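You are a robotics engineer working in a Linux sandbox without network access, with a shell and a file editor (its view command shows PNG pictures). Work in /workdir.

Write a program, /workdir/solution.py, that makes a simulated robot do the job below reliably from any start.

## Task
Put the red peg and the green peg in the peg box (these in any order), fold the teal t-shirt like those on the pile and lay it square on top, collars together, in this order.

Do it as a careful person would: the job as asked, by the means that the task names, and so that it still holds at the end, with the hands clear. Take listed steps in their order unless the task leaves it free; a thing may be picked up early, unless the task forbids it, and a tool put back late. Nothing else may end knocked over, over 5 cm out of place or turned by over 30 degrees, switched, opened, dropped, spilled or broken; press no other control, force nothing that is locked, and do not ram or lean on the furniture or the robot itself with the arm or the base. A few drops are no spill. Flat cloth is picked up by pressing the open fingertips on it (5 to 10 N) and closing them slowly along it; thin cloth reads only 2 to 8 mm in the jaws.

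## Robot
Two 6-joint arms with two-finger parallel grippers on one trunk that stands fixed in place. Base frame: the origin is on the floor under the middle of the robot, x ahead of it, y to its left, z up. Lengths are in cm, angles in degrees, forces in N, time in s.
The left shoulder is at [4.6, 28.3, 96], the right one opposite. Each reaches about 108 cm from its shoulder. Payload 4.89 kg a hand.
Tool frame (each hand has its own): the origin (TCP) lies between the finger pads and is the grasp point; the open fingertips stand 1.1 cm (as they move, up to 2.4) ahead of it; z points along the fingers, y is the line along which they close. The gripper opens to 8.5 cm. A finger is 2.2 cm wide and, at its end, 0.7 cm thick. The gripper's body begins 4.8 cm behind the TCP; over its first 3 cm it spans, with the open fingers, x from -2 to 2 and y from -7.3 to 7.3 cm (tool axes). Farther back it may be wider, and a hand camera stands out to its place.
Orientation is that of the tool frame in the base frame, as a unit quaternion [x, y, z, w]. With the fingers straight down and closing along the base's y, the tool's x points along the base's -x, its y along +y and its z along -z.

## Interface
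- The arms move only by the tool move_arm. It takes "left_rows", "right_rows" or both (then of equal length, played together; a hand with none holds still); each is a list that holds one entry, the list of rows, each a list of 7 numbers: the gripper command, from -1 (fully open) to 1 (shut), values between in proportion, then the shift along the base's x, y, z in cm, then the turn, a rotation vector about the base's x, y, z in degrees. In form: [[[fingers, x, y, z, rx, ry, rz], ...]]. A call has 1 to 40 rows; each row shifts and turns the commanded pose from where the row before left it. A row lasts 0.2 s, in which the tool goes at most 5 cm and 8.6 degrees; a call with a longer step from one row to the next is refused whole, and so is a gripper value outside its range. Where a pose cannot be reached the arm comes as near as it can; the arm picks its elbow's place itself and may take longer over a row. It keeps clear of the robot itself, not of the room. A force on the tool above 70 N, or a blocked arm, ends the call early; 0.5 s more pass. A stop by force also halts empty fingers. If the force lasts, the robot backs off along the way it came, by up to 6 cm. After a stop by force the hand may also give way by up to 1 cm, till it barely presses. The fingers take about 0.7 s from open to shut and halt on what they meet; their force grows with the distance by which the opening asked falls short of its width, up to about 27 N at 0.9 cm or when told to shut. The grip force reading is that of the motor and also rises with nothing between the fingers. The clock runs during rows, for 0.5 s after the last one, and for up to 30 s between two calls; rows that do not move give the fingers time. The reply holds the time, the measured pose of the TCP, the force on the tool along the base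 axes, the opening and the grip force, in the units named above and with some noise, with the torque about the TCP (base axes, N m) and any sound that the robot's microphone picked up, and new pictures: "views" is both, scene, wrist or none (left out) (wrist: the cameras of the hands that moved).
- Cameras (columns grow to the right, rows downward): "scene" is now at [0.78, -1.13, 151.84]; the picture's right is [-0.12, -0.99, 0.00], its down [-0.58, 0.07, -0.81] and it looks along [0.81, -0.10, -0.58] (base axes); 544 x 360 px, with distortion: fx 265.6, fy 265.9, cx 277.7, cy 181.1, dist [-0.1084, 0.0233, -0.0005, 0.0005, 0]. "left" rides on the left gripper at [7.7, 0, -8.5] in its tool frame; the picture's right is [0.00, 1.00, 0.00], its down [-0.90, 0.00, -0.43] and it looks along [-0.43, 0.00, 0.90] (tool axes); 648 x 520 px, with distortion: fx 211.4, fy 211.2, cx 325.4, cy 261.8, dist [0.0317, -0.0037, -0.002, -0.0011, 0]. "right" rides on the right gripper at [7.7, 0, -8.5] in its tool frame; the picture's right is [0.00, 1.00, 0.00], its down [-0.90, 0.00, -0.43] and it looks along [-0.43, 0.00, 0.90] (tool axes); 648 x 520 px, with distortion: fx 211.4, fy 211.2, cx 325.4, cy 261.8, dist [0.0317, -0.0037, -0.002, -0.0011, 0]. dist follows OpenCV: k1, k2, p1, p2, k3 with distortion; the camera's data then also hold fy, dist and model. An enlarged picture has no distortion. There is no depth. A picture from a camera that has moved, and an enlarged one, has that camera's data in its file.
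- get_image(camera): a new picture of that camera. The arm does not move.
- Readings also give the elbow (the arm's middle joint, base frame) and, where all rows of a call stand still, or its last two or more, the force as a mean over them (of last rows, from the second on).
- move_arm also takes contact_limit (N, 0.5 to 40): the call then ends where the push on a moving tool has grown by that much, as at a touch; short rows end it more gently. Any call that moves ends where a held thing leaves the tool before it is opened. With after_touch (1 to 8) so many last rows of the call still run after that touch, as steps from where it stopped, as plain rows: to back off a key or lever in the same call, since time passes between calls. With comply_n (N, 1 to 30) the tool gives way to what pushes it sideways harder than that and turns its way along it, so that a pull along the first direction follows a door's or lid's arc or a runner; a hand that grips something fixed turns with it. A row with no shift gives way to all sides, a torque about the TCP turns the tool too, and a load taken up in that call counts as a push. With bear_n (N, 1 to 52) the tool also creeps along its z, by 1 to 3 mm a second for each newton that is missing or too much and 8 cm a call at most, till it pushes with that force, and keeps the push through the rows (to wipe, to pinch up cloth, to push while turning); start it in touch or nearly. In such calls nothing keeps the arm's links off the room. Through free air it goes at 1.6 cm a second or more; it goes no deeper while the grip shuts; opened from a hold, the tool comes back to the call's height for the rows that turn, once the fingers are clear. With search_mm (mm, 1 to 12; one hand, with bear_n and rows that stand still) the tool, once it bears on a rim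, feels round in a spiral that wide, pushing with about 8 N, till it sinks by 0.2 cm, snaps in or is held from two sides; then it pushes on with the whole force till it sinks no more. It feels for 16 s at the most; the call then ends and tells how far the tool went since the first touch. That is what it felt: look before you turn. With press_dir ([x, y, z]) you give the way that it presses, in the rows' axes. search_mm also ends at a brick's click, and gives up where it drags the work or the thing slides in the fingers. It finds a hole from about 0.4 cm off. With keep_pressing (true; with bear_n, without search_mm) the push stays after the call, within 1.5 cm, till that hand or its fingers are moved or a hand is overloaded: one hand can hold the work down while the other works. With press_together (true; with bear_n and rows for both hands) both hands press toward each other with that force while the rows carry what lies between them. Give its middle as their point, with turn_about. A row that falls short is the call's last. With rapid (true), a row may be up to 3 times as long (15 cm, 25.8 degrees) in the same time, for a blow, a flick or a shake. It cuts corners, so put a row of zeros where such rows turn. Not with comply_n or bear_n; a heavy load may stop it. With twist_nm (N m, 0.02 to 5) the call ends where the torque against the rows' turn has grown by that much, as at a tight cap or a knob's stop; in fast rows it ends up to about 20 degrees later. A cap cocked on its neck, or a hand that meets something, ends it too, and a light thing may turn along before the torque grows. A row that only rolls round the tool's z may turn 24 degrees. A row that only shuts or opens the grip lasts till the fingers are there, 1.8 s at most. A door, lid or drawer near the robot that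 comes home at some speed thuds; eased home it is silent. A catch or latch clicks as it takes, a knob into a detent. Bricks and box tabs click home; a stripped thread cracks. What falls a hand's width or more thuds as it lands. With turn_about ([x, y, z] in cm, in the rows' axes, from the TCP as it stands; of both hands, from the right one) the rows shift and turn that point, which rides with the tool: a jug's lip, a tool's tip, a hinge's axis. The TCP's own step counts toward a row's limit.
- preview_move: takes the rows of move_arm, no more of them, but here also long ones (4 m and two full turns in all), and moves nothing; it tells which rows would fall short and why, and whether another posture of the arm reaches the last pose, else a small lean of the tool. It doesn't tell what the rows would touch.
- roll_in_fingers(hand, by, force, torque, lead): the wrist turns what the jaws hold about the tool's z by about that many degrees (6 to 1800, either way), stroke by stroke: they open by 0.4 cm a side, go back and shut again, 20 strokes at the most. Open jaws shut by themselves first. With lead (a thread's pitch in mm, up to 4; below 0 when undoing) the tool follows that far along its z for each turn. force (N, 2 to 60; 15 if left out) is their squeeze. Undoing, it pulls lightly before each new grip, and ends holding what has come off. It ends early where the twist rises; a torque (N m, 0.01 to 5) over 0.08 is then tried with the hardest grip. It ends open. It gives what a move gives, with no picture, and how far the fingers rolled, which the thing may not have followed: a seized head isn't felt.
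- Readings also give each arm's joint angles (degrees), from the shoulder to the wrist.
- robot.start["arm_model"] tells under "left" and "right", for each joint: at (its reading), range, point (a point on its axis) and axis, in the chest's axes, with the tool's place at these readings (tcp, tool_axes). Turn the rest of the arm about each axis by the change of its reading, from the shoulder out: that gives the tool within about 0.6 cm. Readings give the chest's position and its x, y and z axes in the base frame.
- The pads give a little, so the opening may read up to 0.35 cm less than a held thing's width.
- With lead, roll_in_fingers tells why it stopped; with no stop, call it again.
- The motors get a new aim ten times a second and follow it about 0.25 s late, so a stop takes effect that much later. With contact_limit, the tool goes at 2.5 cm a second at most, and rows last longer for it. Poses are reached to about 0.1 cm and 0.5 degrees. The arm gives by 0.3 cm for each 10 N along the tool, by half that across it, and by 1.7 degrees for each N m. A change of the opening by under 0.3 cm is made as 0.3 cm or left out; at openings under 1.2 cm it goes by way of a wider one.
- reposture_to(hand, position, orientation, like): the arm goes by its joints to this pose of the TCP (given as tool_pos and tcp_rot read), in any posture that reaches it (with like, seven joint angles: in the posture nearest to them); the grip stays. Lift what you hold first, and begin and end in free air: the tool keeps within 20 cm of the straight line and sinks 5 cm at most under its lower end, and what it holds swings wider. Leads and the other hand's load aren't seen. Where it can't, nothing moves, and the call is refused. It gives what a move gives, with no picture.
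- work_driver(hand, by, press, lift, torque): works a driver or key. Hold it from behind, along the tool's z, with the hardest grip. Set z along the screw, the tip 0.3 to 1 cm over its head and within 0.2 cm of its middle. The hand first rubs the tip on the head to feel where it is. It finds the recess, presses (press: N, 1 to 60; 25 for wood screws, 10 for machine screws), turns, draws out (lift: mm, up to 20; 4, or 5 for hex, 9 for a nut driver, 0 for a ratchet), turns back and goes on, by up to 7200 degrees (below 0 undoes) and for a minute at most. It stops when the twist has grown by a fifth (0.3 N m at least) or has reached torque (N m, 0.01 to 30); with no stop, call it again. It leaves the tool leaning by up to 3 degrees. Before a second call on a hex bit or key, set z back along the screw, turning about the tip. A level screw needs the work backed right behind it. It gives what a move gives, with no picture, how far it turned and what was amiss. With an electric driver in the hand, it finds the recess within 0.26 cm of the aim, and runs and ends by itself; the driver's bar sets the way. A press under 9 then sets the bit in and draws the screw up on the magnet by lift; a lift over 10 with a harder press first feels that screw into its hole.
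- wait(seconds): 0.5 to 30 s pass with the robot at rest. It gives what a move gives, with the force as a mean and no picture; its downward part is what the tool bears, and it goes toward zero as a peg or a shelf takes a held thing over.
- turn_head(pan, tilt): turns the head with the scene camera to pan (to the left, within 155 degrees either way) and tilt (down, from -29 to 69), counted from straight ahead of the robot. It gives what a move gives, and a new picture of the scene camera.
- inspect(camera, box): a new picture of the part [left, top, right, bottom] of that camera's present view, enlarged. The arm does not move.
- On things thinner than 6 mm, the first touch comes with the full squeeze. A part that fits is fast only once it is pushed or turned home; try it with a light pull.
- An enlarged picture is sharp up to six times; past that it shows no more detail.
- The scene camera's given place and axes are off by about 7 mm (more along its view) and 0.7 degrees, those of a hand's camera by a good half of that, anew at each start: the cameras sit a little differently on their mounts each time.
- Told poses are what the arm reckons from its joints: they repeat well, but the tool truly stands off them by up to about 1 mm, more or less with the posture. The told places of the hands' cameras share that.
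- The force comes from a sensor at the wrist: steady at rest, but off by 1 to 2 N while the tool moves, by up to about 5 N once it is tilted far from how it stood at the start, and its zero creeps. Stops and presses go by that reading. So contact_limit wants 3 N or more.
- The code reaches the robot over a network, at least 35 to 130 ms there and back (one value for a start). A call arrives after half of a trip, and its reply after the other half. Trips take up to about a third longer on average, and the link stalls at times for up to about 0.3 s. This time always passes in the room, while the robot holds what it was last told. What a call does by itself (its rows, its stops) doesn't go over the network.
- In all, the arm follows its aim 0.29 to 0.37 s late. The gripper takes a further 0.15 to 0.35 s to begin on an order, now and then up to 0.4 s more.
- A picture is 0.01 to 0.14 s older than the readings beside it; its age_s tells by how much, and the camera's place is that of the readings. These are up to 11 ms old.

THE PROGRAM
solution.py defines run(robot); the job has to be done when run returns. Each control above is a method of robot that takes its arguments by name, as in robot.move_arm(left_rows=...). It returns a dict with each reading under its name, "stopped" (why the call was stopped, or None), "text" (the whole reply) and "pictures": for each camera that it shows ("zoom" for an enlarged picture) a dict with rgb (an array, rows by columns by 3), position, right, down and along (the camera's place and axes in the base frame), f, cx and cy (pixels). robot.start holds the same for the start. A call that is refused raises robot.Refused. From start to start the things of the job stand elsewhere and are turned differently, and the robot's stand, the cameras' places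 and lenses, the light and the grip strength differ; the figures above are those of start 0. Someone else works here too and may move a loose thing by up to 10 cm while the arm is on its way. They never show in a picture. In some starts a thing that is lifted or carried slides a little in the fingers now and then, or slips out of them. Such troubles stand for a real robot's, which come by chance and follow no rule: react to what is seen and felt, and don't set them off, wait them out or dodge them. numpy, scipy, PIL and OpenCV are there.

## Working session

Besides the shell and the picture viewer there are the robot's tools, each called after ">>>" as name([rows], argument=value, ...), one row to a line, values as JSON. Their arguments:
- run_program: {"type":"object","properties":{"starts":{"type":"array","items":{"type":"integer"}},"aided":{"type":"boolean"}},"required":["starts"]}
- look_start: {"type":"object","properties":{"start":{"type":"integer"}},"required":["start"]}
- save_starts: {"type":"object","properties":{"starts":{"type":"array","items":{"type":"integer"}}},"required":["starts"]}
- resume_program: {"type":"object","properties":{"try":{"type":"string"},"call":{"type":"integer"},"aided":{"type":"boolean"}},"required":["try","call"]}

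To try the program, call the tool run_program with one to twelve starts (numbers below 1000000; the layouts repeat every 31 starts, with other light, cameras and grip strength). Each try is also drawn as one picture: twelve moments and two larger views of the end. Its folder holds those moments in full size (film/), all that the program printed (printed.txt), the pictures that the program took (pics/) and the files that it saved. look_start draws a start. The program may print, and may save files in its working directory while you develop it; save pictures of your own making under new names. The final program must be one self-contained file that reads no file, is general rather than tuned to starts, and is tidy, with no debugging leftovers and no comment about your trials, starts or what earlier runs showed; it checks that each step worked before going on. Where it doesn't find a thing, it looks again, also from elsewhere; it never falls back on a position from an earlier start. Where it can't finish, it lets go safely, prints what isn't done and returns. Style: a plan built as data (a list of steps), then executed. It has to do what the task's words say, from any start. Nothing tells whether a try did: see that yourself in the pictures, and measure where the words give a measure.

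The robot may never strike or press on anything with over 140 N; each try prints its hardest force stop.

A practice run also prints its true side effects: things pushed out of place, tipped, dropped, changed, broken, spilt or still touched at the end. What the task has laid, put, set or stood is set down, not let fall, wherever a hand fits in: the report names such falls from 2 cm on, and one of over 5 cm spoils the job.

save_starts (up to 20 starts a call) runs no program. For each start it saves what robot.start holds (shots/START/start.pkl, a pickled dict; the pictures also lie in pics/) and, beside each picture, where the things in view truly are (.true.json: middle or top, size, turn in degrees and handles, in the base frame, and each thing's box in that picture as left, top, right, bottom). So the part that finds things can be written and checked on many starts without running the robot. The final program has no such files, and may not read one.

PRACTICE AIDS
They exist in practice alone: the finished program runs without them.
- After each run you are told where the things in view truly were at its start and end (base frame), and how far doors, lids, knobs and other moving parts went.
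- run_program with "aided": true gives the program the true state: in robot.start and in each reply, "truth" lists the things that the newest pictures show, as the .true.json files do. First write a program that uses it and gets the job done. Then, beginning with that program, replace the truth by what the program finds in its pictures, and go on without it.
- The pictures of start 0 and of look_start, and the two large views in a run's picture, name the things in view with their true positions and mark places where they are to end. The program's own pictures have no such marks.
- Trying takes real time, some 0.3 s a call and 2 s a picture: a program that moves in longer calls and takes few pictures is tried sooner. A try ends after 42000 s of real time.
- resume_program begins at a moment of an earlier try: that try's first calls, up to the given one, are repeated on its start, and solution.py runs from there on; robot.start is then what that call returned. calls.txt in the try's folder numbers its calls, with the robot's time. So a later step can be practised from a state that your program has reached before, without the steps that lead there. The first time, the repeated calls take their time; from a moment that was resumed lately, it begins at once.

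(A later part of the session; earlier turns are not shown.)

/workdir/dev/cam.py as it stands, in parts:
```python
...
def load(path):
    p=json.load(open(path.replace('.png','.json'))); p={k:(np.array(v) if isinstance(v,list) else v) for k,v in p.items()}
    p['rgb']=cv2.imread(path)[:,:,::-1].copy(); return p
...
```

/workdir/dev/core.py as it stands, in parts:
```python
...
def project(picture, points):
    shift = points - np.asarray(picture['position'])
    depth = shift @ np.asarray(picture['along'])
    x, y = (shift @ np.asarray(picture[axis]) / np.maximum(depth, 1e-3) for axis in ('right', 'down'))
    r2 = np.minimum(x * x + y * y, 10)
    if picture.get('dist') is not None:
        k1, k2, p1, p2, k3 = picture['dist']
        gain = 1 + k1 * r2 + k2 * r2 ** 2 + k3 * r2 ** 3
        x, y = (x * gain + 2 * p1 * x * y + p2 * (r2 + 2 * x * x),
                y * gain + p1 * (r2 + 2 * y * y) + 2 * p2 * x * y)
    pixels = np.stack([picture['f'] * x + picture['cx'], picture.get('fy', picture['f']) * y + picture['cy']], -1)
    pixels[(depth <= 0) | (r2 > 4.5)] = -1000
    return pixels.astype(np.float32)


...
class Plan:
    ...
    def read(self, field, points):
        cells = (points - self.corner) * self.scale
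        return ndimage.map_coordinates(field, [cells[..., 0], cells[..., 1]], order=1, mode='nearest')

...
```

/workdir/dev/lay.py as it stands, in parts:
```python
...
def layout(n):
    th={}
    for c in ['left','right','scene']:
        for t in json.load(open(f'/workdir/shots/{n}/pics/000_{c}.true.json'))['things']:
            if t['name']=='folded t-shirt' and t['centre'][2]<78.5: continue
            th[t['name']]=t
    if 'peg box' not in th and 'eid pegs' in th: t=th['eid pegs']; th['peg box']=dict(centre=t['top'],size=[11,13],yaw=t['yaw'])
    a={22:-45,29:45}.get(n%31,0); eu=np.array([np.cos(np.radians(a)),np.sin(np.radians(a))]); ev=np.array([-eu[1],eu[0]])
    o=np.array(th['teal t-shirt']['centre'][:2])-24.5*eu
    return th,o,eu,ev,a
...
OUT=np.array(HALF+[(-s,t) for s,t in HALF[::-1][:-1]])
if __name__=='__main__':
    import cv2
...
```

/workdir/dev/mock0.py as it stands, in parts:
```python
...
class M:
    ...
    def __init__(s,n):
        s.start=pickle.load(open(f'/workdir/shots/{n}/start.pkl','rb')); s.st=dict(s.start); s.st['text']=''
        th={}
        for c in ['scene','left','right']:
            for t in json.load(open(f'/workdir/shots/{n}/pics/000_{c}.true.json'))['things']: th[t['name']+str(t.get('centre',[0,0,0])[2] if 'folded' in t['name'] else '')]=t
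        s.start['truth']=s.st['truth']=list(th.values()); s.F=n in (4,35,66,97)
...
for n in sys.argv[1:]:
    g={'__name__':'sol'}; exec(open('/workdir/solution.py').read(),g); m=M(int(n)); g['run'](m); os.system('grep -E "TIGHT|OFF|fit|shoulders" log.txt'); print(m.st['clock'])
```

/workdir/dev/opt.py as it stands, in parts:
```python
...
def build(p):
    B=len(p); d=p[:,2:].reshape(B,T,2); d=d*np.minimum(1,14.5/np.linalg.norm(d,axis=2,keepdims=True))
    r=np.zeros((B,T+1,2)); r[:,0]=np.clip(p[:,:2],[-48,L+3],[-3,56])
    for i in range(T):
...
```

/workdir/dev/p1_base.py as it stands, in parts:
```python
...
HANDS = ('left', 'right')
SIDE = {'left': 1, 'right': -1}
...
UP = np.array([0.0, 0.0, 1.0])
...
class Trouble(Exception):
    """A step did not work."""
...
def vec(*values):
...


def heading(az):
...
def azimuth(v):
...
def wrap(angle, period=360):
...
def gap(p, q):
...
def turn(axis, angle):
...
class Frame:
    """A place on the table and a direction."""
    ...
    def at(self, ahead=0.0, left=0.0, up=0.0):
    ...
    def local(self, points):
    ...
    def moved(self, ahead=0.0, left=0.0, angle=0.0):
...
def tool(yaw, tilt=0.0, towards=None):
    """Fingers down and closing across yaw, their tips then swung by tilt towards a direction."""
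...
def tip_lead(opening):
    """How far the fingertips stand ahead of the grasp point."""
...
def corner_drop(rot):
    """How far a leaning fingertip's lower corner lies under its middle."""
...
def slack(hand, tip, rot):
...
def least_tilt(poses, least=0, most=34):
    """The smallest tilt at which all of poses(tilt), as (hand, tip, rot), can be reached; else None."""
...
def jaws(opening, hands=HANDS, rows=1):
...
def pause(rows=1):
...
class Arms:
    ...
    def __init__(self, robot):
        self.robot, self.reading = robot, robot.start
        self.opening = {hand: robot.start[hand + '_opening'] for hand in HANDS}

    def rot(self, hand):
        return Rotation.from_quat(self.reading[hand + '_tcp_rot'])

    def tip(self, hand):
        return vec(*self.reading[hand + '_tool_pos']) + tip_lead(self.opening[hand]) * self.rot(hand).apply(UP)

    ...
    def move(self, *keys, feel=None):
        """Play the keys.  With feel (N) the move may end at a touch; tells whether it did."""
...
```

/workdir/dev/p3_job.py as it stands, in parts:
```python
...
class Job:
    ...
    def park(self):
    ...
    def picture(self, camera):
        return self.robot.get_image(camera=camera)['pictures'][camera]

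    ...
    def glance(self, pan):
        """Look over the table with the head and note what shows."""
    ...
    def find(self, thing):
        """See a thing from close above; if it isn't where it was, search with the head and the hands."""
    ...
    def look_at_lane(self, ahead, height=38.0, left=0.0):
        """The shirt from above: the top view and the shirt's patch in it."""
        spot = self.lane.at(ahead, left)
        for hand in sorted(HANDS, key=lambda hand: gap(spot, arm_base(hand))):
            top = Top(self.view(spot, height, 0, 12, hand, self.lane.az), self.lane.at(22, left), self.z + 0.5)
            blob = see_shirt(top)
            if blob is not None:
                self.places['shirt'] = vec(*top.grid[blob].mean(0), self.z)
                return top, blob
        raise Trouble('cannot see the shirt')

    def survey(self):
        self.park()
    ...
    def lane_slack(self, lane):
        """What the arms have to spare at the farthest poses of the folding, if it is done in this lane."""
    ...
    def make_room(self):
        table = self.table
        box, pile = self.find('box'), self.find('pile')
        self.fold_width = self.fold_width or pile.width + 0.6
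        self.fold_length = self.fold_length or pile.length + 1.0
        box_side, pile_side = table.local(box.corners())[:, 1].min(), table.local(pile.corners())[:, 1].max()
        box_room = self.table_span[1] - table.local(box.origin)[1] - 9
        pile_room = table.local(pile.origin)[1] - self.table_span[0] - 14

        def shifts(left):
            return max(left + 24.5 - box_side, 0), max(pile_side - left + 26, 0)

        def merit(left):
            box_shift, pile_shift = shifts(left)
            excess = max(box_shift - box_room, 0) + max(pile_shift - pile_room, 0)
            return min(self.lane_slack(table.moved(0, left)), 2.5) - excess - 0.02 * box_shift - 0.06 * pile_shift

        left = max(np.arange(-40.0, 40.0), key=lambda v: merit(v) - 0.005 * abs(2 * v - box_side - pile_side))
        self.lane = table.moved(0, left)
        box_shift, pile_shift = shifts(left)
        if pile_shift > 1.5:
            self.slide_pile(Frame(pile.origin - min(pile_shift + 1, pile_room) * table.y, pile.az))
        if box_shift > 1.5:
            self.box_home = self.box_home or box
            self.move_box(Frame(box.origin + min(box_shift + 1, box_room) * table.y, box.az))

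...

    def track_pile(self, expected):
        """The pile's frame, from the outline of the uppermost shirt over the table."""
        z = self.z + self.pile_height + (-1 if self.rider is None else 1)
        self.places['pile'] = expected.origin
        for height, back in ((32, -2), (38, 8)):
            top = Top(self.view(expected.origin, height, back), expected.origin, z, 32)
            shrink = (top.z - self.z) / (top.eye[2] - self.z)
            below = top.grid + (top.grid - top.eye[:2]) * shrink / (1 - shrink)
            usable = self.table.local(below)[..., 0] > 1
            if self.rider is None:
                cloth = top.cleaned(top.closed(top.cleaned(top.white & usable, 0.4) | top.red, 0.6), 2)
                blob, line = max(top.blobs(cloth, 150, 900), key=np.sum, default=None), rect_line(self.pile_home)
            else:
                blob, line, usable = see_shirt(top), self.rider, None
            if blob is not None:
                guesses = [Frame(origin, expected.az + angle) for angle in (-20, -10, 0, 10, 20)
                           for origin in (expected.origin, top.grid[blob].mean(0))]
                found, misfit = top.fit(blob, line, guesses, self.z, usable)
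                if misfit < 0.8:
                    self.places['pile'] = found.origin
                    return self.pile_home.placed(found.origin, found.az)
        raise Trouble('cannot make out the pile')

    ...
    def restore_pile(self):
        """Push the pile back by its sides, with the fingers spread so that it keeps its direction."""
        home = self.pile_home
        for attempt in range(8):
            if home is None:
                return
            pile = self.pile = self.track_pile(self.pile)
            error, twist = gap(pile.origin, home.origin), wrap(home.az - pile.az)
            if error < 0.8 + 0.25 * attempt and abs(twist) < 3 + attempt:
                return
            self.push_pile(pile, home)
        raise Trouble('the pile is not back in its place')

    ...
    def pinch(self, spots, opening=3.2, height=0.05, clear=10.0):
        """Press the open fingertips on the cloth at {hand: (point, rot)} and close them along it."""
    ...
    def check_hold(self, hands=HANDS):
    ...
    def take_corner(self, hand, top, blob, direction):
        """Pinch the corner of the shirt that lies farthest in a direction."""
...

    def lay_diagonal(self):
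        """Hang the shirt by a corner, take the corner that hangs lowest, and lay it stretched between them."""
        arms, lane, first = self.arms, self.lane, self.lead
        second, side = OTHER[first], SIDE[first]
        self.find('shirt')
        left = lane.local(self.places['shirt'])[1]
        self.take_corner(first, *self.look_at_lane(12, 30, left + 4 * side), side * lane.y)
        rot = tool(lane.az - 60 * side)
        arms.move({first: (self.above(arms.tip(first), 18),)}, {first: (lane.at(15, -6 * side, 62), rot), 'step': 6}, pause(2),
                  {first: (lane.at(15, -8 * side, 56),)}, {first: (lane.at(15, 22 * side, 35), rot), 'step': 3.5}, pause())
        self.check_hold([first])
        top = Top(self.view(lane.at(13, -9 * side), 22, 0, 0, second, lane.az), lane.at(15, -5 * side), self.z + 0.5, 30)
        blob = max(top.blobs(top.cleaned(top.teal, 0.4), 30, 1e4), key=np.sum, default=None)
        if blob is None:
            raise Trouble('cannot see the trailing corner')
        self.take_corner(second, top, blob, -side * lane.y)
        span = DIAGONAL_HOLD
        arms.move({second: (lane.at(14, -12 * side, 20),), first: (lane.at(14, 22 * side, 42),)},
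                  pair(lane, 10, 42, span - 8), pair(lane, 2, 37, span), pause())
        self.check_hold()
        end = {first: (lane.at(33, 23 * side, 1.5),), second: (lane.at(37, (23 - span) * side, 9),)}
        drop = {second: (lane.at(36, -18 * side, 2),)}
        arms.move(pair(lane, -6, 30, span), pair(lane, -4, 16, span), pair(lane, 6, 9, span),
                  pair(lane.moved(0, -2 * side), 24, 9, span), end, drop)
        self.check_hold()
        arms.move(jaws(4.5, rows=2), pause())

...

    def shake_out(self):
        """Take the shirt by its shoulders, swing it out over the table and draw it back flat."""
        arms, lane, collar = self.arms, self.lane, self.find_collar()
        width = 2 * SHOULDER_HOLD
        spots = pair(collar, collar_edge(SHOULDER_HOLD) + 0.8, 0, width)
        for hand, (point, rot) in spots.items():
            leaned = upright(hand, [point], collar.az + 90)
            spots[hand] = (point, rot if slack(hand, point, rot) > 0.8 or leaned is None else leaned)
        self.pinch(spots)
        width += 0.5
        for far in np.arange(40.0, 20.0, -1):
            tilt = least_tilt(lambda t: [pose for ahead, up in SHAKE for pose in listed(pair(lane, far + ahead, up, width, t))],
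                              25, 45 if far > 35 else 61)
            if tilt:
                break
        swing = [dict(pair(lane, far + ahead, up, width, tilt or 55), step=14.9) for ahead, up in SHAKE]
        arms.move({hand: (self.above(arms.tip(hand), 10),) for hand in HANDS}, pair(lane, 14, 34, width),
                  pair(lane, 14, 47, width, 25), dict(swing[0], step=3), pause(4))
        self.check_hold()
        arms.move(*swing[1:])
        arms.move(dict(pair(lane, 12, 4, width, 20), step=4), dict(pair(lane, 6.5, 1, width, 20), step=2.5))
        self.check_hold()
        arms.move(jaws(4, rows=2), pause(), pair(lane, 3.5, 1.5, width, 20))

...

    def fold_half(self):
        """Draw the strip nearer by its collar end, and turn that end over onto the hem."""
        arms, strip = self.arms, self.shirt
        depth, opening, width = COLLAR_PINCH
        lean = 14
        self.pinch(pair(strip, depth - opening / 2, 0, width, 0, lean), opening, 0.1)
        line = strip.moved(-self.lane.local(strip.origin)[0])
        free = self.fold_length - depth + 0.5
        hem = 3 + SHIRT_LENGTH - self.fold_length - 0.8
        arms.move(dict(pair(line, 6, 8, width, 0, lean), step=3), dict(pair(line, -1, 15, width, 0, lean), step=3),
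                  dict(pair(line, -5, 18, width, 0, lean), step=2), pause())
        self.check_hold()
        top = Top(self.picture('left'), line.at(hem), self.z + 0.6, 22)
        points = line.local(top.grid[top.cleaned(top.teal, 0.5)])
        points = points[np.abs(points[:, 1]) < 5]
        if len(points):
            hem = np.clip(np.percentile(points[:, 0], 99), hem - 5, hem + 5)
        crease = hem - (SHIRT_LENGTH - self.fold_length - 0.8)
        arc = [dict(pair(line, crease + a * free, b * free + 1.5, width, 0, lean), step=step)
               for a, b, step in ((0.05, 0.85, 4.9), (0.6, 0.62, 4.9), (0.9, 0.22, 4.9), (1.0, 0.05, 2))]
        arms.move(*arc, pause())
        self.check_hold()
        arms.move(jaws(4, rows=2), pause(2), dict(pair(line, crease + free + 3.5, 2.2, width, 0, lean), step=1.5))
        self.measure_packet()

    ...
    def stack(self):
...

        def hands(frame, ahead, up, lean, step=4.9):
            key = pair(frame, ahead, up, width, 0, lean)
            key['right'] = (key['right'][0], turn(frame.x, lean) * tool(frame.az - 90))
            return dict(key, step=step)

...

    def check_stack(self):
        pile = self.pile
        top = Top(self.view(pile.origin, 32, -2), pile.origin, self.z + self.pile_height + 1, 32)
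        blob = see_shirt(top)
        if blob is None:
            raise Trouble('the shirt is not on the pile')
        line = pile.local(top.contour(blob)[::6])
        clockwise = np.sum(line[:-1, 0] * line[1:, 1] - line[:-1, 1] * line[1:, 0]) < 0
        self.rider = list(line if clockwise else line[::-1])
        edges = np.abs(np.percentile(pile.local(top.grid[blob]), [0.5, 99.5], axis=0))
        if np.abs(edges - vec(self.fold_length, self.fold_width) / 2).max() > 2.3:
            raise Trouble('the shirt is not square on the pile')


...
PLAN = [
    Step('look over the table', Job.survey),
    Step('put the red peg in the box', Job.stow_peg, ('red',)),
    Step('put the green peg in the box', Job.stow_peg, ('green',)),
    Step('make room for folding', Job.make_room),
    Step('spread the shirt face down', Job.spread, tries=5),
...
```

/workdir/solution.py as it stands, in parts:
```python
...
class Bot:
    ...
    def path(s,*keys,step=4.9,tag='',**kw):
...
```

```bash
cd /workdir/dev; python3 - <<'E'
s=open('p3_job.py').read()
s=s.replace("""        self.find('shirt')
        left = lane.local(self.places['shirt'])[1]
        self.take_corner(first, *self.look_at_lane(12, 30, left + 4 * side), side * lane.y)
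""","""        left = lane.local(self.places['shirt'])[1]
        self.take_corner(first, *self.look_at_lane(10, 36, left + 4 * side), side * lane.y)
""")
s=s.replace("""                return top, blob
        raise Trouble('cannot see the shirt')""","""                return top, blob
        self.park()
        self.glance(0)
        raise Trouble('cannot see the shirt')""")
a=s.index("        def hands(frame, ahead, up, lean"); b=s.index("    def check_stack")
s=s[:a]+'''        def hands(frame, ahead, up, leans, step=4.9):
            key = {hand: (frame.at(ahead, SIDE[hand] * width / 2, up),
                          turn(frame.x, -SIDE[hand] * leans[hand]) * tool(frame.az - 90)) for hand in HANDS}
            return dict(key, step=step)

        def leans_for(frame, ahead, up):
            return {hand: least_tilt(lambda lean: [(hand, *hands(frame, ahead, up, dict.fromkeys(HANDS, lean))[hand])], 14) or 34
                    for hand in HANDS}

        leans = leans_for(packet, hold + opening / 2, 0.5)
        spots = hands(packet, hold + opening / 2, 0, leans)
        self.pinch({hand: spots[hand] for hand in HANDS}, opening, 0.15)
        hang, top = packet.length - depth, self.pile_height
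        arms.move(hands(packet, hold - 1, 7, leans, 3), hands(packet, hold - 9, hang, leans, 4),
                  hands(packet, hold - 12, hang + top + 4, leans))
        self.check_hold()
        near, leans = hold - hang, leans_for(pile, hold + 1, top + 2)
        drape = [(near - 1, hang, 2), (near + 0.3 * hang, 0.75 * hang, 3), (near + 0.7 * hang, 0.35 * hang, 3), (hold, 2.2, 2)]
        arms.move(hands(pile, near - 2, top + hang + 4, leans, 4), pause(2),
                  *[hands(pile, ahead, top + up, leans, step) for ahead, up, step in drape], pause())
        self.check_hold()
        arms.move(jaws(4, rows=2), pause(2), hands(pile, hold + 3.5, top + 2.6, leans, 1.5))
        self.check_stack()

'''+s[b:]
open('p3_job.py','w').write(s)
E
cat > hooks.py <<'E'


# ================= development wrapper =================
import sys, time, pickle, traceback
_LOG = open('log.txt', 'w')
def log(*a): print(*a, file=_LOG, flush=True)
def _r(x, n=1): return str(np.round(np.asarray(x, float), n).tolist()).replace(' ', '')
def _s(v):
    if isinstance(v, Rect): return 'R(%s,%.0f,%.1fx%.1f)' % (_r(v.origin[:2]), v.az, v.length, v.width)
    if isinstance(v, Frame): return 'F(%s,%.0f)' % (_r(v.origin[:2]), v.az)
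    if isinstance(v, (float, np.floating)): return '%.2f' % v
    if isinstance(v, tuple): return '(' + ','.join(_s(x) for x in v) + ')'
    if isinstance(v, np.ndarray): return _r(v) if v.size < 7 else '.'
    return str(v) if v is None or isinstance(v, (str, int, bool)) else '.'
_SKIP = ('move', 'travel', 'picture', 'view', 'f', 'call', '<lambda>', 'run', '_run', '<module>', 'look_at_lane', 'look')
def _where():
    f, names = sys._getframe(2), []
    while f and f.f_code.co_name != '_main':
        if f.f_globals is globals(): names.append(f.f_code.co_name)
        f = f.f_back
    keep = [n for n in names if n not in _SKIP]
    return '.'.join(keep[:2][::-1]) + ('~' if 'travel' in names else '')
class Proxy:
    def __init__(s, robot): s.r = robot; s.start = robot.start; s.Refused = robot.Refused; s.n = 0; s.t0 = time.time(); s.truth = {}
    def __getattr__(s, name):
        def call(**kw):
            w = _where(); s.n += 1; r = getattr(s.r, name)(**kw); hs = [h for h in HANDS if h + '_rows' in kw]
            for t in r.get('truth') or []:
                if t['name'] != 'folded t-shirt' or t['centre'][2] > 78.5: s.truth[t['name']] = t
            if hs and (not w.endswith('~') or r['stopped']):
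                log(s.n, w, 'n%d t%.1f r%d' % (len(kw[hs[0] + '_rows'][0]), r['clock'], time.time() - s.t0),
                    *['%s%s F%s o%.2f' % (h[0], _r(r[h + '_tool_pos']), _r(r[h + '_wrist_force'], 0), r[h + '_opening']) for h in hs],
                    (r['stopped'] or '')[:100], [l[:160] for l in r['text'].split('\n') if 'short' in l or 'reach' in l or 'sound' in l] or '')
            for cam, p in (r.get('pictures') or {}).items():
                nm = '%03d_%s' % (s.n, w.split('.')[-1].replace('~', '')); p = dict(p, truth=r.get('truth')); pickle.dump(p, open(nm + '.pkl', 'wb'))
                t = [t for t in r.get('truth') or [] if 'teal' in t['name']]
                log(s.n, 'PIC', nm, cam, 't%.1f' % r['clock'], *([_r(t[0]['own_corners']), _r(t[0]['neck']), t[0]['top_z']] if t and CLOTH[0] else []))
            return r
        return call
CLOTH = [False]; VAR = {}
def _watch(cls, name, after=None, before=None):
    g = getattr(cls, name)
    def f(self, *a, **k):
        if before: before(self, *a)
        v = g(self, *a, **k)
        if after: after(self, v, *a)
        return v
    setattr(cls, name, f)
def _err(job, thing, v):
    t = job.robot.truth.get({'box': 'peg box', 'pile': 'folded t-shirt', 'red': 'red peg', 'green': 'green peg'}.get(thing))
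    if t and v: return 'err %s %.0f tilt %s z %s' % (_r(v.origin[:2] - t['centre'][:2]), wrap(v.az - t['yaw'], 90), t['tilt'], t['centre'][2])
    return ''
def _zoom(job, box=None):
    p = job.robot.start['pictures']['scene']
def look(job, centre, size):
    p = job.robot.r.get_image(camera='scene')['pictures']['scene'] if not hasattr(job, '_sp') else job._sp
    if not hasattr(job, '_sp'): job._sp = p; job.robot.n += 1
    c = project(p, np.array([centre]))[0]; d = size * p['f'] / np.linalg.norm(centre - p['position'])
    job.robot.inspect(camera='scene', box=[int(max(c[0] - d * .62, 0)), int(max(c[1] - d * .5, 0)), int(min(c[0] + d * .62, 543)), int(min(c[1] + d * .5, 359))])
_watch(Job, 'detect', lambda j, v, thing, p, *a: log('   see', thing, _s(v), _err(j, thing, v)) if len(a) < 3 or a[1] < 60 or not v else None)
_watch(Job, 'track_pile', lambda j, v, *a: log('   track', _s(v), _err(j, 'pile', v)))
_watch(Top, 'fit', lambda j, v, *a: log('   fit', _s(v)))
_watch(Job, 'touch', lambda j, v, *a: log('   touch', _s(v)))
_watch(Job, 'survey', lambda j, v: log('   table', _s(j.table), _s(j.table_span), _s(j.z)))
_watch(Job, 'make_room', lambda j, v: log('   lane', _s(j.lane), _s(j.lane_slack(j.lane)), _s((j.fold_length, j.fold_width))))
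_watch(Job, 'measure_packet', lambda j, v: log('   packet', _s(j.packet)))
_watch(Job, 'fold_in', None, lambda j, *a: log('   fold_in', _s(a)))
_watch(Job, 'lay_diagonal', None, lambda j: CLOTH.__setitem__(0, True))
_print = print
def print(*a): log('PRINT', *a); _print(*a)
_run = run
def _main(robot):
    robot = Proxy(robot); setup(robot)
    for i, st in enumerate(PLAN):
        def f(job, *a, st=st):
            log('STEP', st.name, 'call', robot.n); pickle.dump({k: (('F', v.__dict__) if isinstance(v, Frame) else v) for k, v in job.__dict__.items() if k not in ('robot', 'arms')} | {'_opening': job.arms.opening}, open('state%03d.st' % robot.n, 'wb'))
            return getattr(Job, st.action.__name__ if st.action.__name__ != 'f' else '', st.action)(job, *a)
        f.orig = st.action; PLAN[i] = st._replace(action=f)
    for i, st in enumerate(PLAN):
        if st.again_from: PLAN[i] = st._replace(again_from=[s.action for s in PLAN if s.action.orig is st.again_from][0])
    try: _run(robot)
    except Exception: log(traceback.format_exc()); raise
def run(robot): _main(robot)
def setup(robot): pass
E
cat > mock.py <<'E'
import sys,os,pickle,json,io,contextlib,numpy as np,cv2
from scipy.spatial.transform import Rotation as Rot
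from lay import layout
import core as C
from core import vec,Frame,Rect,UP,heading,gap,wrap
COL=dict(table=(165,125,80),floor=(150,138,115),teal=(80,130,135),blue=(42,70,108),red=(130,42,30),green=(60,105,55),white=(175,170,150))
HALF=[(2,0),(0,6),(4.6,14.4),(11,26.2),(21.1,20.6),(19.2,17),(46.4,17)]
def sym(h): return h+[(t,-s) for t,s in h[::-1]]
class Refused(Exception): pass
class M:
    Refused=Refused
    def __init__(s,n):
        s.start=pickle.load(open(f'/workdir/shots/{n}/start.pkl','rb')); s.st={k:v for k,v in s.start.items() if k!='pictures'}; s.st['text']=''
        th,o,eu,ev,a=layout(n); s.T=Frame((*o,74),a); s.T=s.T.moved(.5); rng=np.random.default_rng(n); s.rng=rng
        F=lambda t,d=0:Frame((*t['centre'][:2],74),t['yaw']+d)
        s.o=dict(red=F(th['red peg']),green=F(th['green peg']),box=F(th['peg box']),pile=F(th['folded t-shirt'],90) if 'folded t-shirt' in th else s.T.moved(rng.uniform(19,32),rng.uniform(-42,-36),rng.uniform(-24,24)))
        s.home={k:s.o[k] for k in ('box','pile')}
        s.shirt=[s.T.at(24+a,b,.5) for a,b in ((0,14.6),(6,8),(11.4,3.4),(7,-6),(.6,-13.4),(-6,-8),(-12.4,-3.4),(-7,7))]; s.print=None; s.held={}; s.w={h:8.5 for h in C.HANDS}; s.worst={}; s.folds=0; s.pan=0; s.onpile=None; s.calls=0
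    def tip(s,h): R=Rot.from_quat(s.st[h+'_tcp_rot']); return vec(*s.st[h+'_tool_pos'])+C.tip_lead(s.w[h])*R.apply(UP),R
    def hf(s,h): p,R=s.tip(h); return Frame((*p[:2],74),C.azimuth(R.as_matrix()[:,1]))
    def stack(s):
        f=sys._getframe(2); d={}
        while f: d.setdefault(f.f_code.co_name,f.f_locals); f=f.f_back
        return d
    def move_arm(s,rapid=False,contact_limit=None,**kw):
        st=s.stack(); hs=[h for h in C.HANDS if h+'_rows' in kw]; n=len(kw[hs[0]+'_rows'][0]); assert 1<=n<=40; s.st['stopped']=None; s.calls+=1
        nm=[k for k in st if k not in ('move','travel','call','f','view','pinch')][0]+('~' if 'travel' in st else '')
        job=st['move']['self'] and [v['self'] for v in st.values() if type(v.get('self')).__name__=='Job'][0]
        for i in range(n):
            for h in hs:
                r=kw[h+'_rows'][0][i]; assert np.linalg.norm(r[1:4])<=(15 if rapid else 5) and np.linalg.norm(r[4:])<=(25.8 if rapid else 8.6) and -1<=r[0]<=1,r
                s.st[h+'_tool_pos']=(vec(*s.st[h+'_tool_pos'])+r[1:4]).tolist(); s.st[h+'_tcp_rot']=(Rot.from_rotvec(r[4:],degrees=True)*Rot.from_quat(s.st[h+'_tcp_rot'])).as_quat()
                w0=s.w[h]; s.w[h]=w=(1-r[0])*4.25; p,R=s.tip(h); m=C.slack(h,p,R)
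                if m<-0.15: s.worst[nm+':'+h[0]]=min(s.worst.get(nm+':'+h[0],9),round(m,1))
                cam=p-2.4*R.apply(UP)+R.apply(vec(7.7,0,-8.5))
                if cam[2]<74+4.3 and s.T.local(cam)[0]>-2: s.worst[nm+':cam']=round(cam[2]-74,1)
                onp=(np.abs(s.o['pile'].local(p))<(12,10.7)).all(); floor=80.2 if onp else 74
                def grab(*ks): s.held[h]=[(k,s.hf(h).local(s.o[k].origin),s.o[k].az-s.hf(h).az) for k in ks]
                s.st[h+'_opening']=max(w,s.st[h+'_opening'] if h in s.held and w<.01 else 0)
                if w<.01<=w0:
                    k=[k for k in ('red','green') if gap(s.o[k].origin,p)<1.5 and p[2]<75.3]
                    if k: grab(k[0]); s.st[h+'_opening']=1.4
                    elif 'move_box' in st: grab('box',*[k for k in ('red','green') if gap(s.o[k].origin,s.o['box'].origin)<5]); s.st[h+'_opening']=.3
                    elif 'pinch' in st: grab(); s.st[h+'_opening']=.25
                if w0<.01<=w and h in s.held:
                    del s.held[h]; L=job.lane
                    if h=='right' and 'lay_diagonal' in st:
                        a,b=s.tip('left')[0],L.at(37,-28); d=Frame((*a[:2],74),C.azimuth(b-a)); P=np.array(sym(HALF))-(11,26.2); e=vec(.634,-.773); al=P@e; de=P@vec(-.773,-.634)
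                        s.shirt=[d.at(x-2.4,-abs(y),.5) for x,y in zip(al,de) if y>-.5]; s.shirt=[d.at(-2.4,0,.5),d.at(54,0,.5)]+[d.at(x-2.4,-y,.5) for x,y in zip(al[7:],de[7:]) if y>1]+[d.at(x-2.4,-y,.5) for x,y in zip(al[:3],de[:3])]
                    if h=='right' and 'shake_out' in st:
                        s.S=L.moved(1.5,.5,2); s.shirt=[s.S.at(t,x,.5) for t,x in sym([(2,0),(0,6),(4.6,14.4),(6,16),(17,22),(19.5,20),(19,17),(46.4,17)])]; s.folds=0
                    if 'fold_in' in st:
                        s.folds+=1
                        if s.folds==4: s.shirt=[s.S.at(t,x,.5) for t,x in sym([(2,0),(0,6),(2.4,10.4),(46.4,10.4)])]
                    if h=='right' and 'fold_half' in st: s.shirt=[s.S.at(t,x,1) for t,x in sym([(1.5,10.4),(24,10.4),(25.5,6),(24,0)][::-1])]
                    if h=='right' and 'stack' in st: s.onpile=[(t-13.5,x) for t,x in sym([(1.5,10.4),(24,10.4),(25.5,6),(24,0)][::-1])]
                if 'fold_half' in st and h in s.held and p[2]>90: s.shirt=[s.S.at(t,x,.5) for t,x in sym([(5,0),(5,10.4),(23,10.4)])]
                if 'lay_diagonal' in st and len(s.held)==1 and h in s.held and p[2]>105: L=job.lane; s.shirt=[L.at(15+a,b,.5) for a,b in ((0,-11),(4,-4),(7,12),(-7,12),(-4,-5))]
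                if 'slide_pile' in st and onp and p[2]-C.corner_drop(R)<79.9 and h not in s.held: grab('pile')
                if 'slide_pile' in st or 'track_pile' in st:
                    if p[2]>81 and h in s.held: del s.held[h]
                for k,l,a in s.held.get(h,[]): s.o[k]=s.hf(h).moved(l[0],l[1],a)
                if contact_limit and p[2]-C.corner_drop(R)<floor: s.st[h+'_tool_pos'][2]+=floor-p[2]+C.corner_drop(R); s.st['stopped']='touch'
            if s.st['stopped']: break
        if 'push_pile' in st and 'travel' not in st: e=st['push_pile']['self'].pile; s.o['pile']=Frame(e.origin,e.az).moved(*s.rng.normal(0,.4,2),s.rng.normal(0,1.5))
        s.st['clock']+=n*.2+.7
        return dict(s.st)
    def turn_head(s,pan,tilt): s.pan=pan; return s.get_image('scene')
    def inspect(s,camera,box): return s.get_image(camera)
    def get_image(s,camera):
        if camera=='scene': al=heading(s.pan)*.766-UP*.643; rt=heading(s.pan-90); p=dict(position=vec(1,0,151.8),right=rt,down=np.cross(al,rt),along=al,f=266,cx=272,cy=180); W,H=544,360
        else:
            R=Rot.from_quat(s.st[camera+'_tcp_rot']); p=dict(position=vec(*s.st[camera+'_tool_pos'])+R.apply(vec(7.7,0,-8.5)),right=R.apply(vec(0,1,0)),down=R.apply(vec(-.903,0,-.43)),along=R.apply(vec(-.43,0,.903)),f=211,cx=324,cy=260); W,H=648,520
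        X,Y=np.meshgrid((np.arange(W)-p['cx'])/p['f'],(np.arange(H)-p['cy'])/p['f']); D=p['along']+X[...,None]*p['right']+Y[...,None]*p['down']; im=np.zeros((H,W,3),np.uint8); im[:]=COL['floor']
        def draw(P,c):
            P=np.array(P); k=(P[0,2]-p['position'][2])/np.minimum(D[...,2],-1e-3); Q=p['position'][:2]+k[...,None]*D[...,:2]; lo=P[:,:2].min(0)-1; sz=((P[:,:2].max(0)+1-lo)*8).astype(int)
            m=np.zeros(sz[::-1],np.uint8); cv2.fillPoly(m,[((P[:,:2]-lo)*8).round().astype(np.int32)],1); im[cv2.remap(m,((Q-lo)*8).astype(np.float32),None,cv2.INTER_NEAREST)>0]=COL[c]
        rc=lambda f,a,b,h:[f.at(x*a/2,y*b/2,h) for x,y in ((1,1),(-1,1),(-1,-1),(1,-1))]
        draw(rc(s.T.moved(40),80,130,0),'table'); draw(rc(s.o['box'],11,13,3.5),'blue')
        for k in ('red','green'): draw(rc(s.o[k],7.2,1.6,.8),k)
        if not s.onpile: draw(s.shirt,'teal')
        draw(rc(s.o['pile'],22.7,20.2,5.2),'white'); draw(rc(s.o['pile'].moved(-7.5),7,7,5.2),'red')
        if s.onpile: draw([s.o['pile'].at(a,b,7.2) for a,b in s.onpile],'teal')
        if camera!='scene':
            for sg in (1,-1):
                x=22*s.w[camera]/2; cv2.fillPoly(im,[np.array([(324+sg*a,b) for a,b in ((x-10,300),(x+12,300),(x+240,520),(0,520),(0,420),(x-20,400))],np.int32)],(22,22,22))
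        p['rgb']=im; s.st['clock']+=.2; return dict(s.st,pictures={camera:p})
if __name__=='__main__':
    os.makedirs('/workdir/tmp/mock',exist_ok=True); os.chdir('/workdir/tmp/mock')
    for n in sys.argv[1:]:
        os.system('rm -f *.pkl *.st'); g={'__name__':'sol'}; exec(compile(open('/workdir/solution.py').read(),'/workdir/solution.py','exec'),g); m=M(int(n)); out=io.StringIO()
        with contextlib.redirect_stdout(out): g['run'](m)
        lane=[l.strip() for l in open('log.txt') if 'lane' in l and 'F(' in l] if os.path.exists('log.txt') else ''
        print(n,'t%d c%d'%(m.st['clock'],m.calls),lane and lane[0][5:30],out.getvalue().replace('\n','|')[-250:],{k:float(v) for k,v in m.worst.items()},[round(gap(m.o[k].origin,m.home[k].origin),1) for k in m.home],flush=True)
E
cat > build.sh <<'E'
#!/bin/bash
# build.sh [extra.py]: development build;  build.sh final: clean build
cd /workdir/dev; cat p1_base.py p2_vision.py p3_job.py > core.py
if [ "$1" = final ]; then cp core.py ../solution.py; else cat core.py hooks.py $1 > ../solution.py; fi
E
chmod +x build.sh; ./build.sh; time python3 mock.py 4 0
```

```text
Traceback (most recent call last):
  File "/workdir/solution.py", line 1260, in _main
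    try: _run(robot)
         ~~~~^^^^^^^
  File "/workdir/solution.py", line 1167, in run
    step.action(job, *step.arguments)
    ~~~~~~~~~~~^^^^^^^^^^^^^^^^^^^^^^
  File "/workdir/solution.py", line 1255, in f
    log('STEP', st.name, 'call', robot.n); pickle.dump({k: (('F', v.__dict__) if isinstance(v, Frame) else v) for k, v in job.__dict__.items() if k not in ('robot', 'arms')} | {'_opening': job.arms.opening}, open('state%03d.st' % robot.n, 'wb'))
    ~~~^^^^^^^^^^^^^^^^^^^^^^^^^^^^^^^^^^
  File "/workdir/solution.py", line 1185, in log
    def log(*a): print(*a, file=_LOG, flush=True)
                 ~~~~~^^^^^^^^^^^^^^^^^^^^^^^^^^^
TypeError: print() got an unexpected keyword argument 'file'

During handling of the above exception, another exception occurred:

Traceback (most recent call last):
  File "/workdir/dev/mock.py", line 92, in <module>
    with contextlib.redirect_stdout(out): g['run'](m)
                                          ~~~~~~~~^^^
  File "/workdir/solution.py", line 1262, in run
    def run(robot): _main(robot)
                    ~~~~~^^^^^^^
  File "/workdir/solution.py", line 1261, in _main
    except Exception: log(traceback.format_exc()); raise
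                      ~~~^^^^^^^^^^^^^^^^^^^^^^^^
  File "/workdir/solution.py", line 1185, in log
    def log(*a): print(*a, file=_LOG, flush=True)
                 ~~~~~^^^^^^^^^^^^^^^^^^^^^^^^^^^
TypeError: print() got an unexpected keyword argument 'file'

real	0m1.042s
user	0m0.673s
sys	0m0.213s
```

```bash
cd /workdir/dev; cat hooks.py; cat build.sh; wc -l p1_base.py p2_vision.py p3_job.py mock.py
```

```text
# ================= development wrapper =================
import sys, time, pickle, traceback
_LOG = open('log.txt', 'w')
def log(*a): print(*a, file=_LOG, flush=True)
def _r(x, n=1): return str(np.round(np.asarray(x, float), n).tolist()).replace(' ', '')
def _s(v):
    if isinstance(v, Rect): return 'R(%s,%.0f,%.1fx%.1f)' % (_r(v.origin[:2]), v.az, v.length, v.width)
    if isinstance(v, Frame): return 'F(%s,%.0f)' % (_r(v.origin[:2]), v.az)
    if isinstance(v, (float, np.floating)): return '%.2f' % v
    if isinstance(v, tuple): return '(' + ','.join(_s(x) for x in v) + ')'
    if isinstance(v, np.ndarray): return _r(v) if v.size < 7 else '.'
    return str(v) if v is None or isinstance(v, (str, int, bool)) else '.'
_SKIP = ('move', 'travel', 'picture', 'view', 'f', 'call', '<lambda>', 'run', '_run', '<module>', 'look_at_lane', 'look')
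def _where():
    f, names = sys._getframe(2), []
    while f and f.f_code.co_name != '_main':
        if f.f_globals is globals(): names.append(f.f_code.co_name)
        f = f.f_back
    keep = [n for n in names if n not in _SKIP]
    return '.'.join(keep[:2][::-1]) + ('~' if 'travel' in names else '')
class Proxy:
    def __init__(s, robot): s.r = robot; s.start = robot.start; s.Refused = robot.Refused; s.n = 0; s.t0 = time.time(); s.truth = {}
    def __getattr__(s, name):
        def call(**kw):
            w = _where(); s.n += 1; r = getattr(s.r, name)(**kw); hs = [h for h in HANDS if h + '_rows' in kw]
            for t in r.get('truth') or []:
                if t['name'] != 'folded t-shirt' or t['centre'][2] > 78.5: s.truth[t['name']] = t
            if hs and (not w.endswith('~') or r['stopped']):
                log(s.n, w, 'n%d t%.1f r%d' % (len(kw[hs[0] + '_rows'][0]), r['clock'], time.time() - s.t0),
                    *['%s%s F%s o%.2f' % (h[0], _r(r[h + '_tool_pos']), _r(r[h + '_wrist_force'], 0), r[h + '_opening']) for h in hs],
                    (r['stopped'] or '')[:100], [l[:160] for l in r['text'].split('\n') if 'short' in l or 'reach' in l or 'sound' in l] or '')
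            for cam, p in (r.get('pictures') or {}).items():
                nm = '%03d_%s' % (s.n, w.split('.')[-1].replace('~', '')); p = dict(p, truth=r.get('truth')); pickle.dump(p, open(nm + '.pkl', 'wb'))
                t = [t for t in r.get('truth') or [] if 'teal' in t['name']]
                log(s.n, 'PIC', nm, cam, 't%.1f' % r['clock'], *([_r(t[0]['own_corners']), _r(t[0]['neck']), t[0]['top_z']] if t and CLOTH[0] else []))
            return r
        return call
CLOTH = [False]; VAR = {}
def _watch(cls, name, after=None, before=None):
    g = getattr(cls, name)
    def f(self, *a, **k):
        if before: before(self, *a)
        v = g(self, *a, **k)
        if after: after(self, v, *a)
        return v
    setattr(cls, name, f)
def _err(job, thing, v):
    t = job.robot.truth.get({'box': 'peg box', 'pile': 'folded t-shirt', 'red': 'red peg', 'green': 'green peg'}.get(thing))
    if t and v: return 'err %s %.0f tilt %s z %s' % (_r(v.origin[:2] - t['centre'][:2]), wrap(v.az - t['yaw'], 90), t['tilt'], t['centre'][2])
    return ''
def _zoom(job, box=None):
    p = job.robot.start['pictures']['scene']
def look(job, centre, size):
    p = job.robot.r.get_image(camera='scene')['pictures']['scene'] if not hasattr(job, '_sp') else job._sp
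    if not hasattr(job, '_sp'): job._sp = p; job.robot.n += 1
    c = project(p, np.array([centre]))[0]; d = size * p['f'] / np.linalg.norm(centre - p['position'])
    job.robot.inspect(camera='scene', box=[int(max(c[0] - d * .62, 0)), int(max(c[1] - d * .5, 0)), int(min(c[0] + d * .62, 543)), int(min(c[1] + d * .5, 359))])
_watch(Job, 'detect', lambda j, v, thing, p, *a: log('   see', thing, _s(v), _err(j, thing, v)) if len(a) < 3 or a[1] < 60 or not v else None)
_watch(Job, 'track_pile', lambda j, v, *a: log('   track', _s(v), _err(j, 'pile', v)))
_watch(Top, 'fit', lambda j, v, *a: log('   fit', _s(v)))
_watch(Job, 'touch', lambda j, v, *a: log('   touch', _s(v)))
_watch(Job, 'survey', lambda j, v: log('   table', _s(j.table), _s(j.table_span), _s(j.z)))
_watch(Job, 'make_room', lambda j, v: log('   lane', _s(j.lane), _s(j.lane_slack(j.lane)), _s((j.fold_length, j.fold_width))))
_watch(Job, 'measure_packet', lambda j, v: log('   packet', _s(j.packet)))
_watch(Job, 'fold_in', None, lambda j, *a: log('   fold_in', _s(a)))
_watch(Job, 'lay_diagonal', None, lambda j: CLOTH.__setitem__(0, True))
_print = print
def print(*a): log('PRINT', *a); _print(*a)
_run = run
def _main(robot):
    robot = Proxy(robot); setup(robot)
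    for i, st in enumerate(PLAN):
        def f(job, *a, st=st):
            log('STEP', st.name, 'call', robot.n); pickle.dump({k: (('F', v.__dict__) if isinstance(v, Frame) else v) for k, v in job.__dict__.items() if k not in ('robot', 'arms')} | {'_opening': job.arms.opening}, open('state%03d.st' % robot.n, 'wb'))
            return getattr(Job, st.action.__name__ if st.action.__name__ != 'f' else '', st.action)(job, *a)
        f.orig = st.action; PLAN[i] = st._replace(action=f)
    for i, st in enumerate(PLAN):
        if st.again_from: PLAN[i] = st._replace(again_from=[s.action for s in PLAN if s.action.orig is st.again_from][0])
    try: _run(robot)
    except Exception: log(traceback.format_exc()); raise
def run(robot): _main(robot)
def setup(robot): pass
#!/bin/bash
# build.sh [extra.py]: development build;  build.sh final: clean build
cd /workdir/dev; cat p1_base.py p2_vision.py p3_job.py > core.py
if [ "$1" = final ]; then cp core.py ../solution.py; else cat core.py hooks.py $1 > ../solution.py; fi
  280 p1_base.py
  193 p2_vision.py
  706 p3_job.py
   94 mock.py
 1273 total
```

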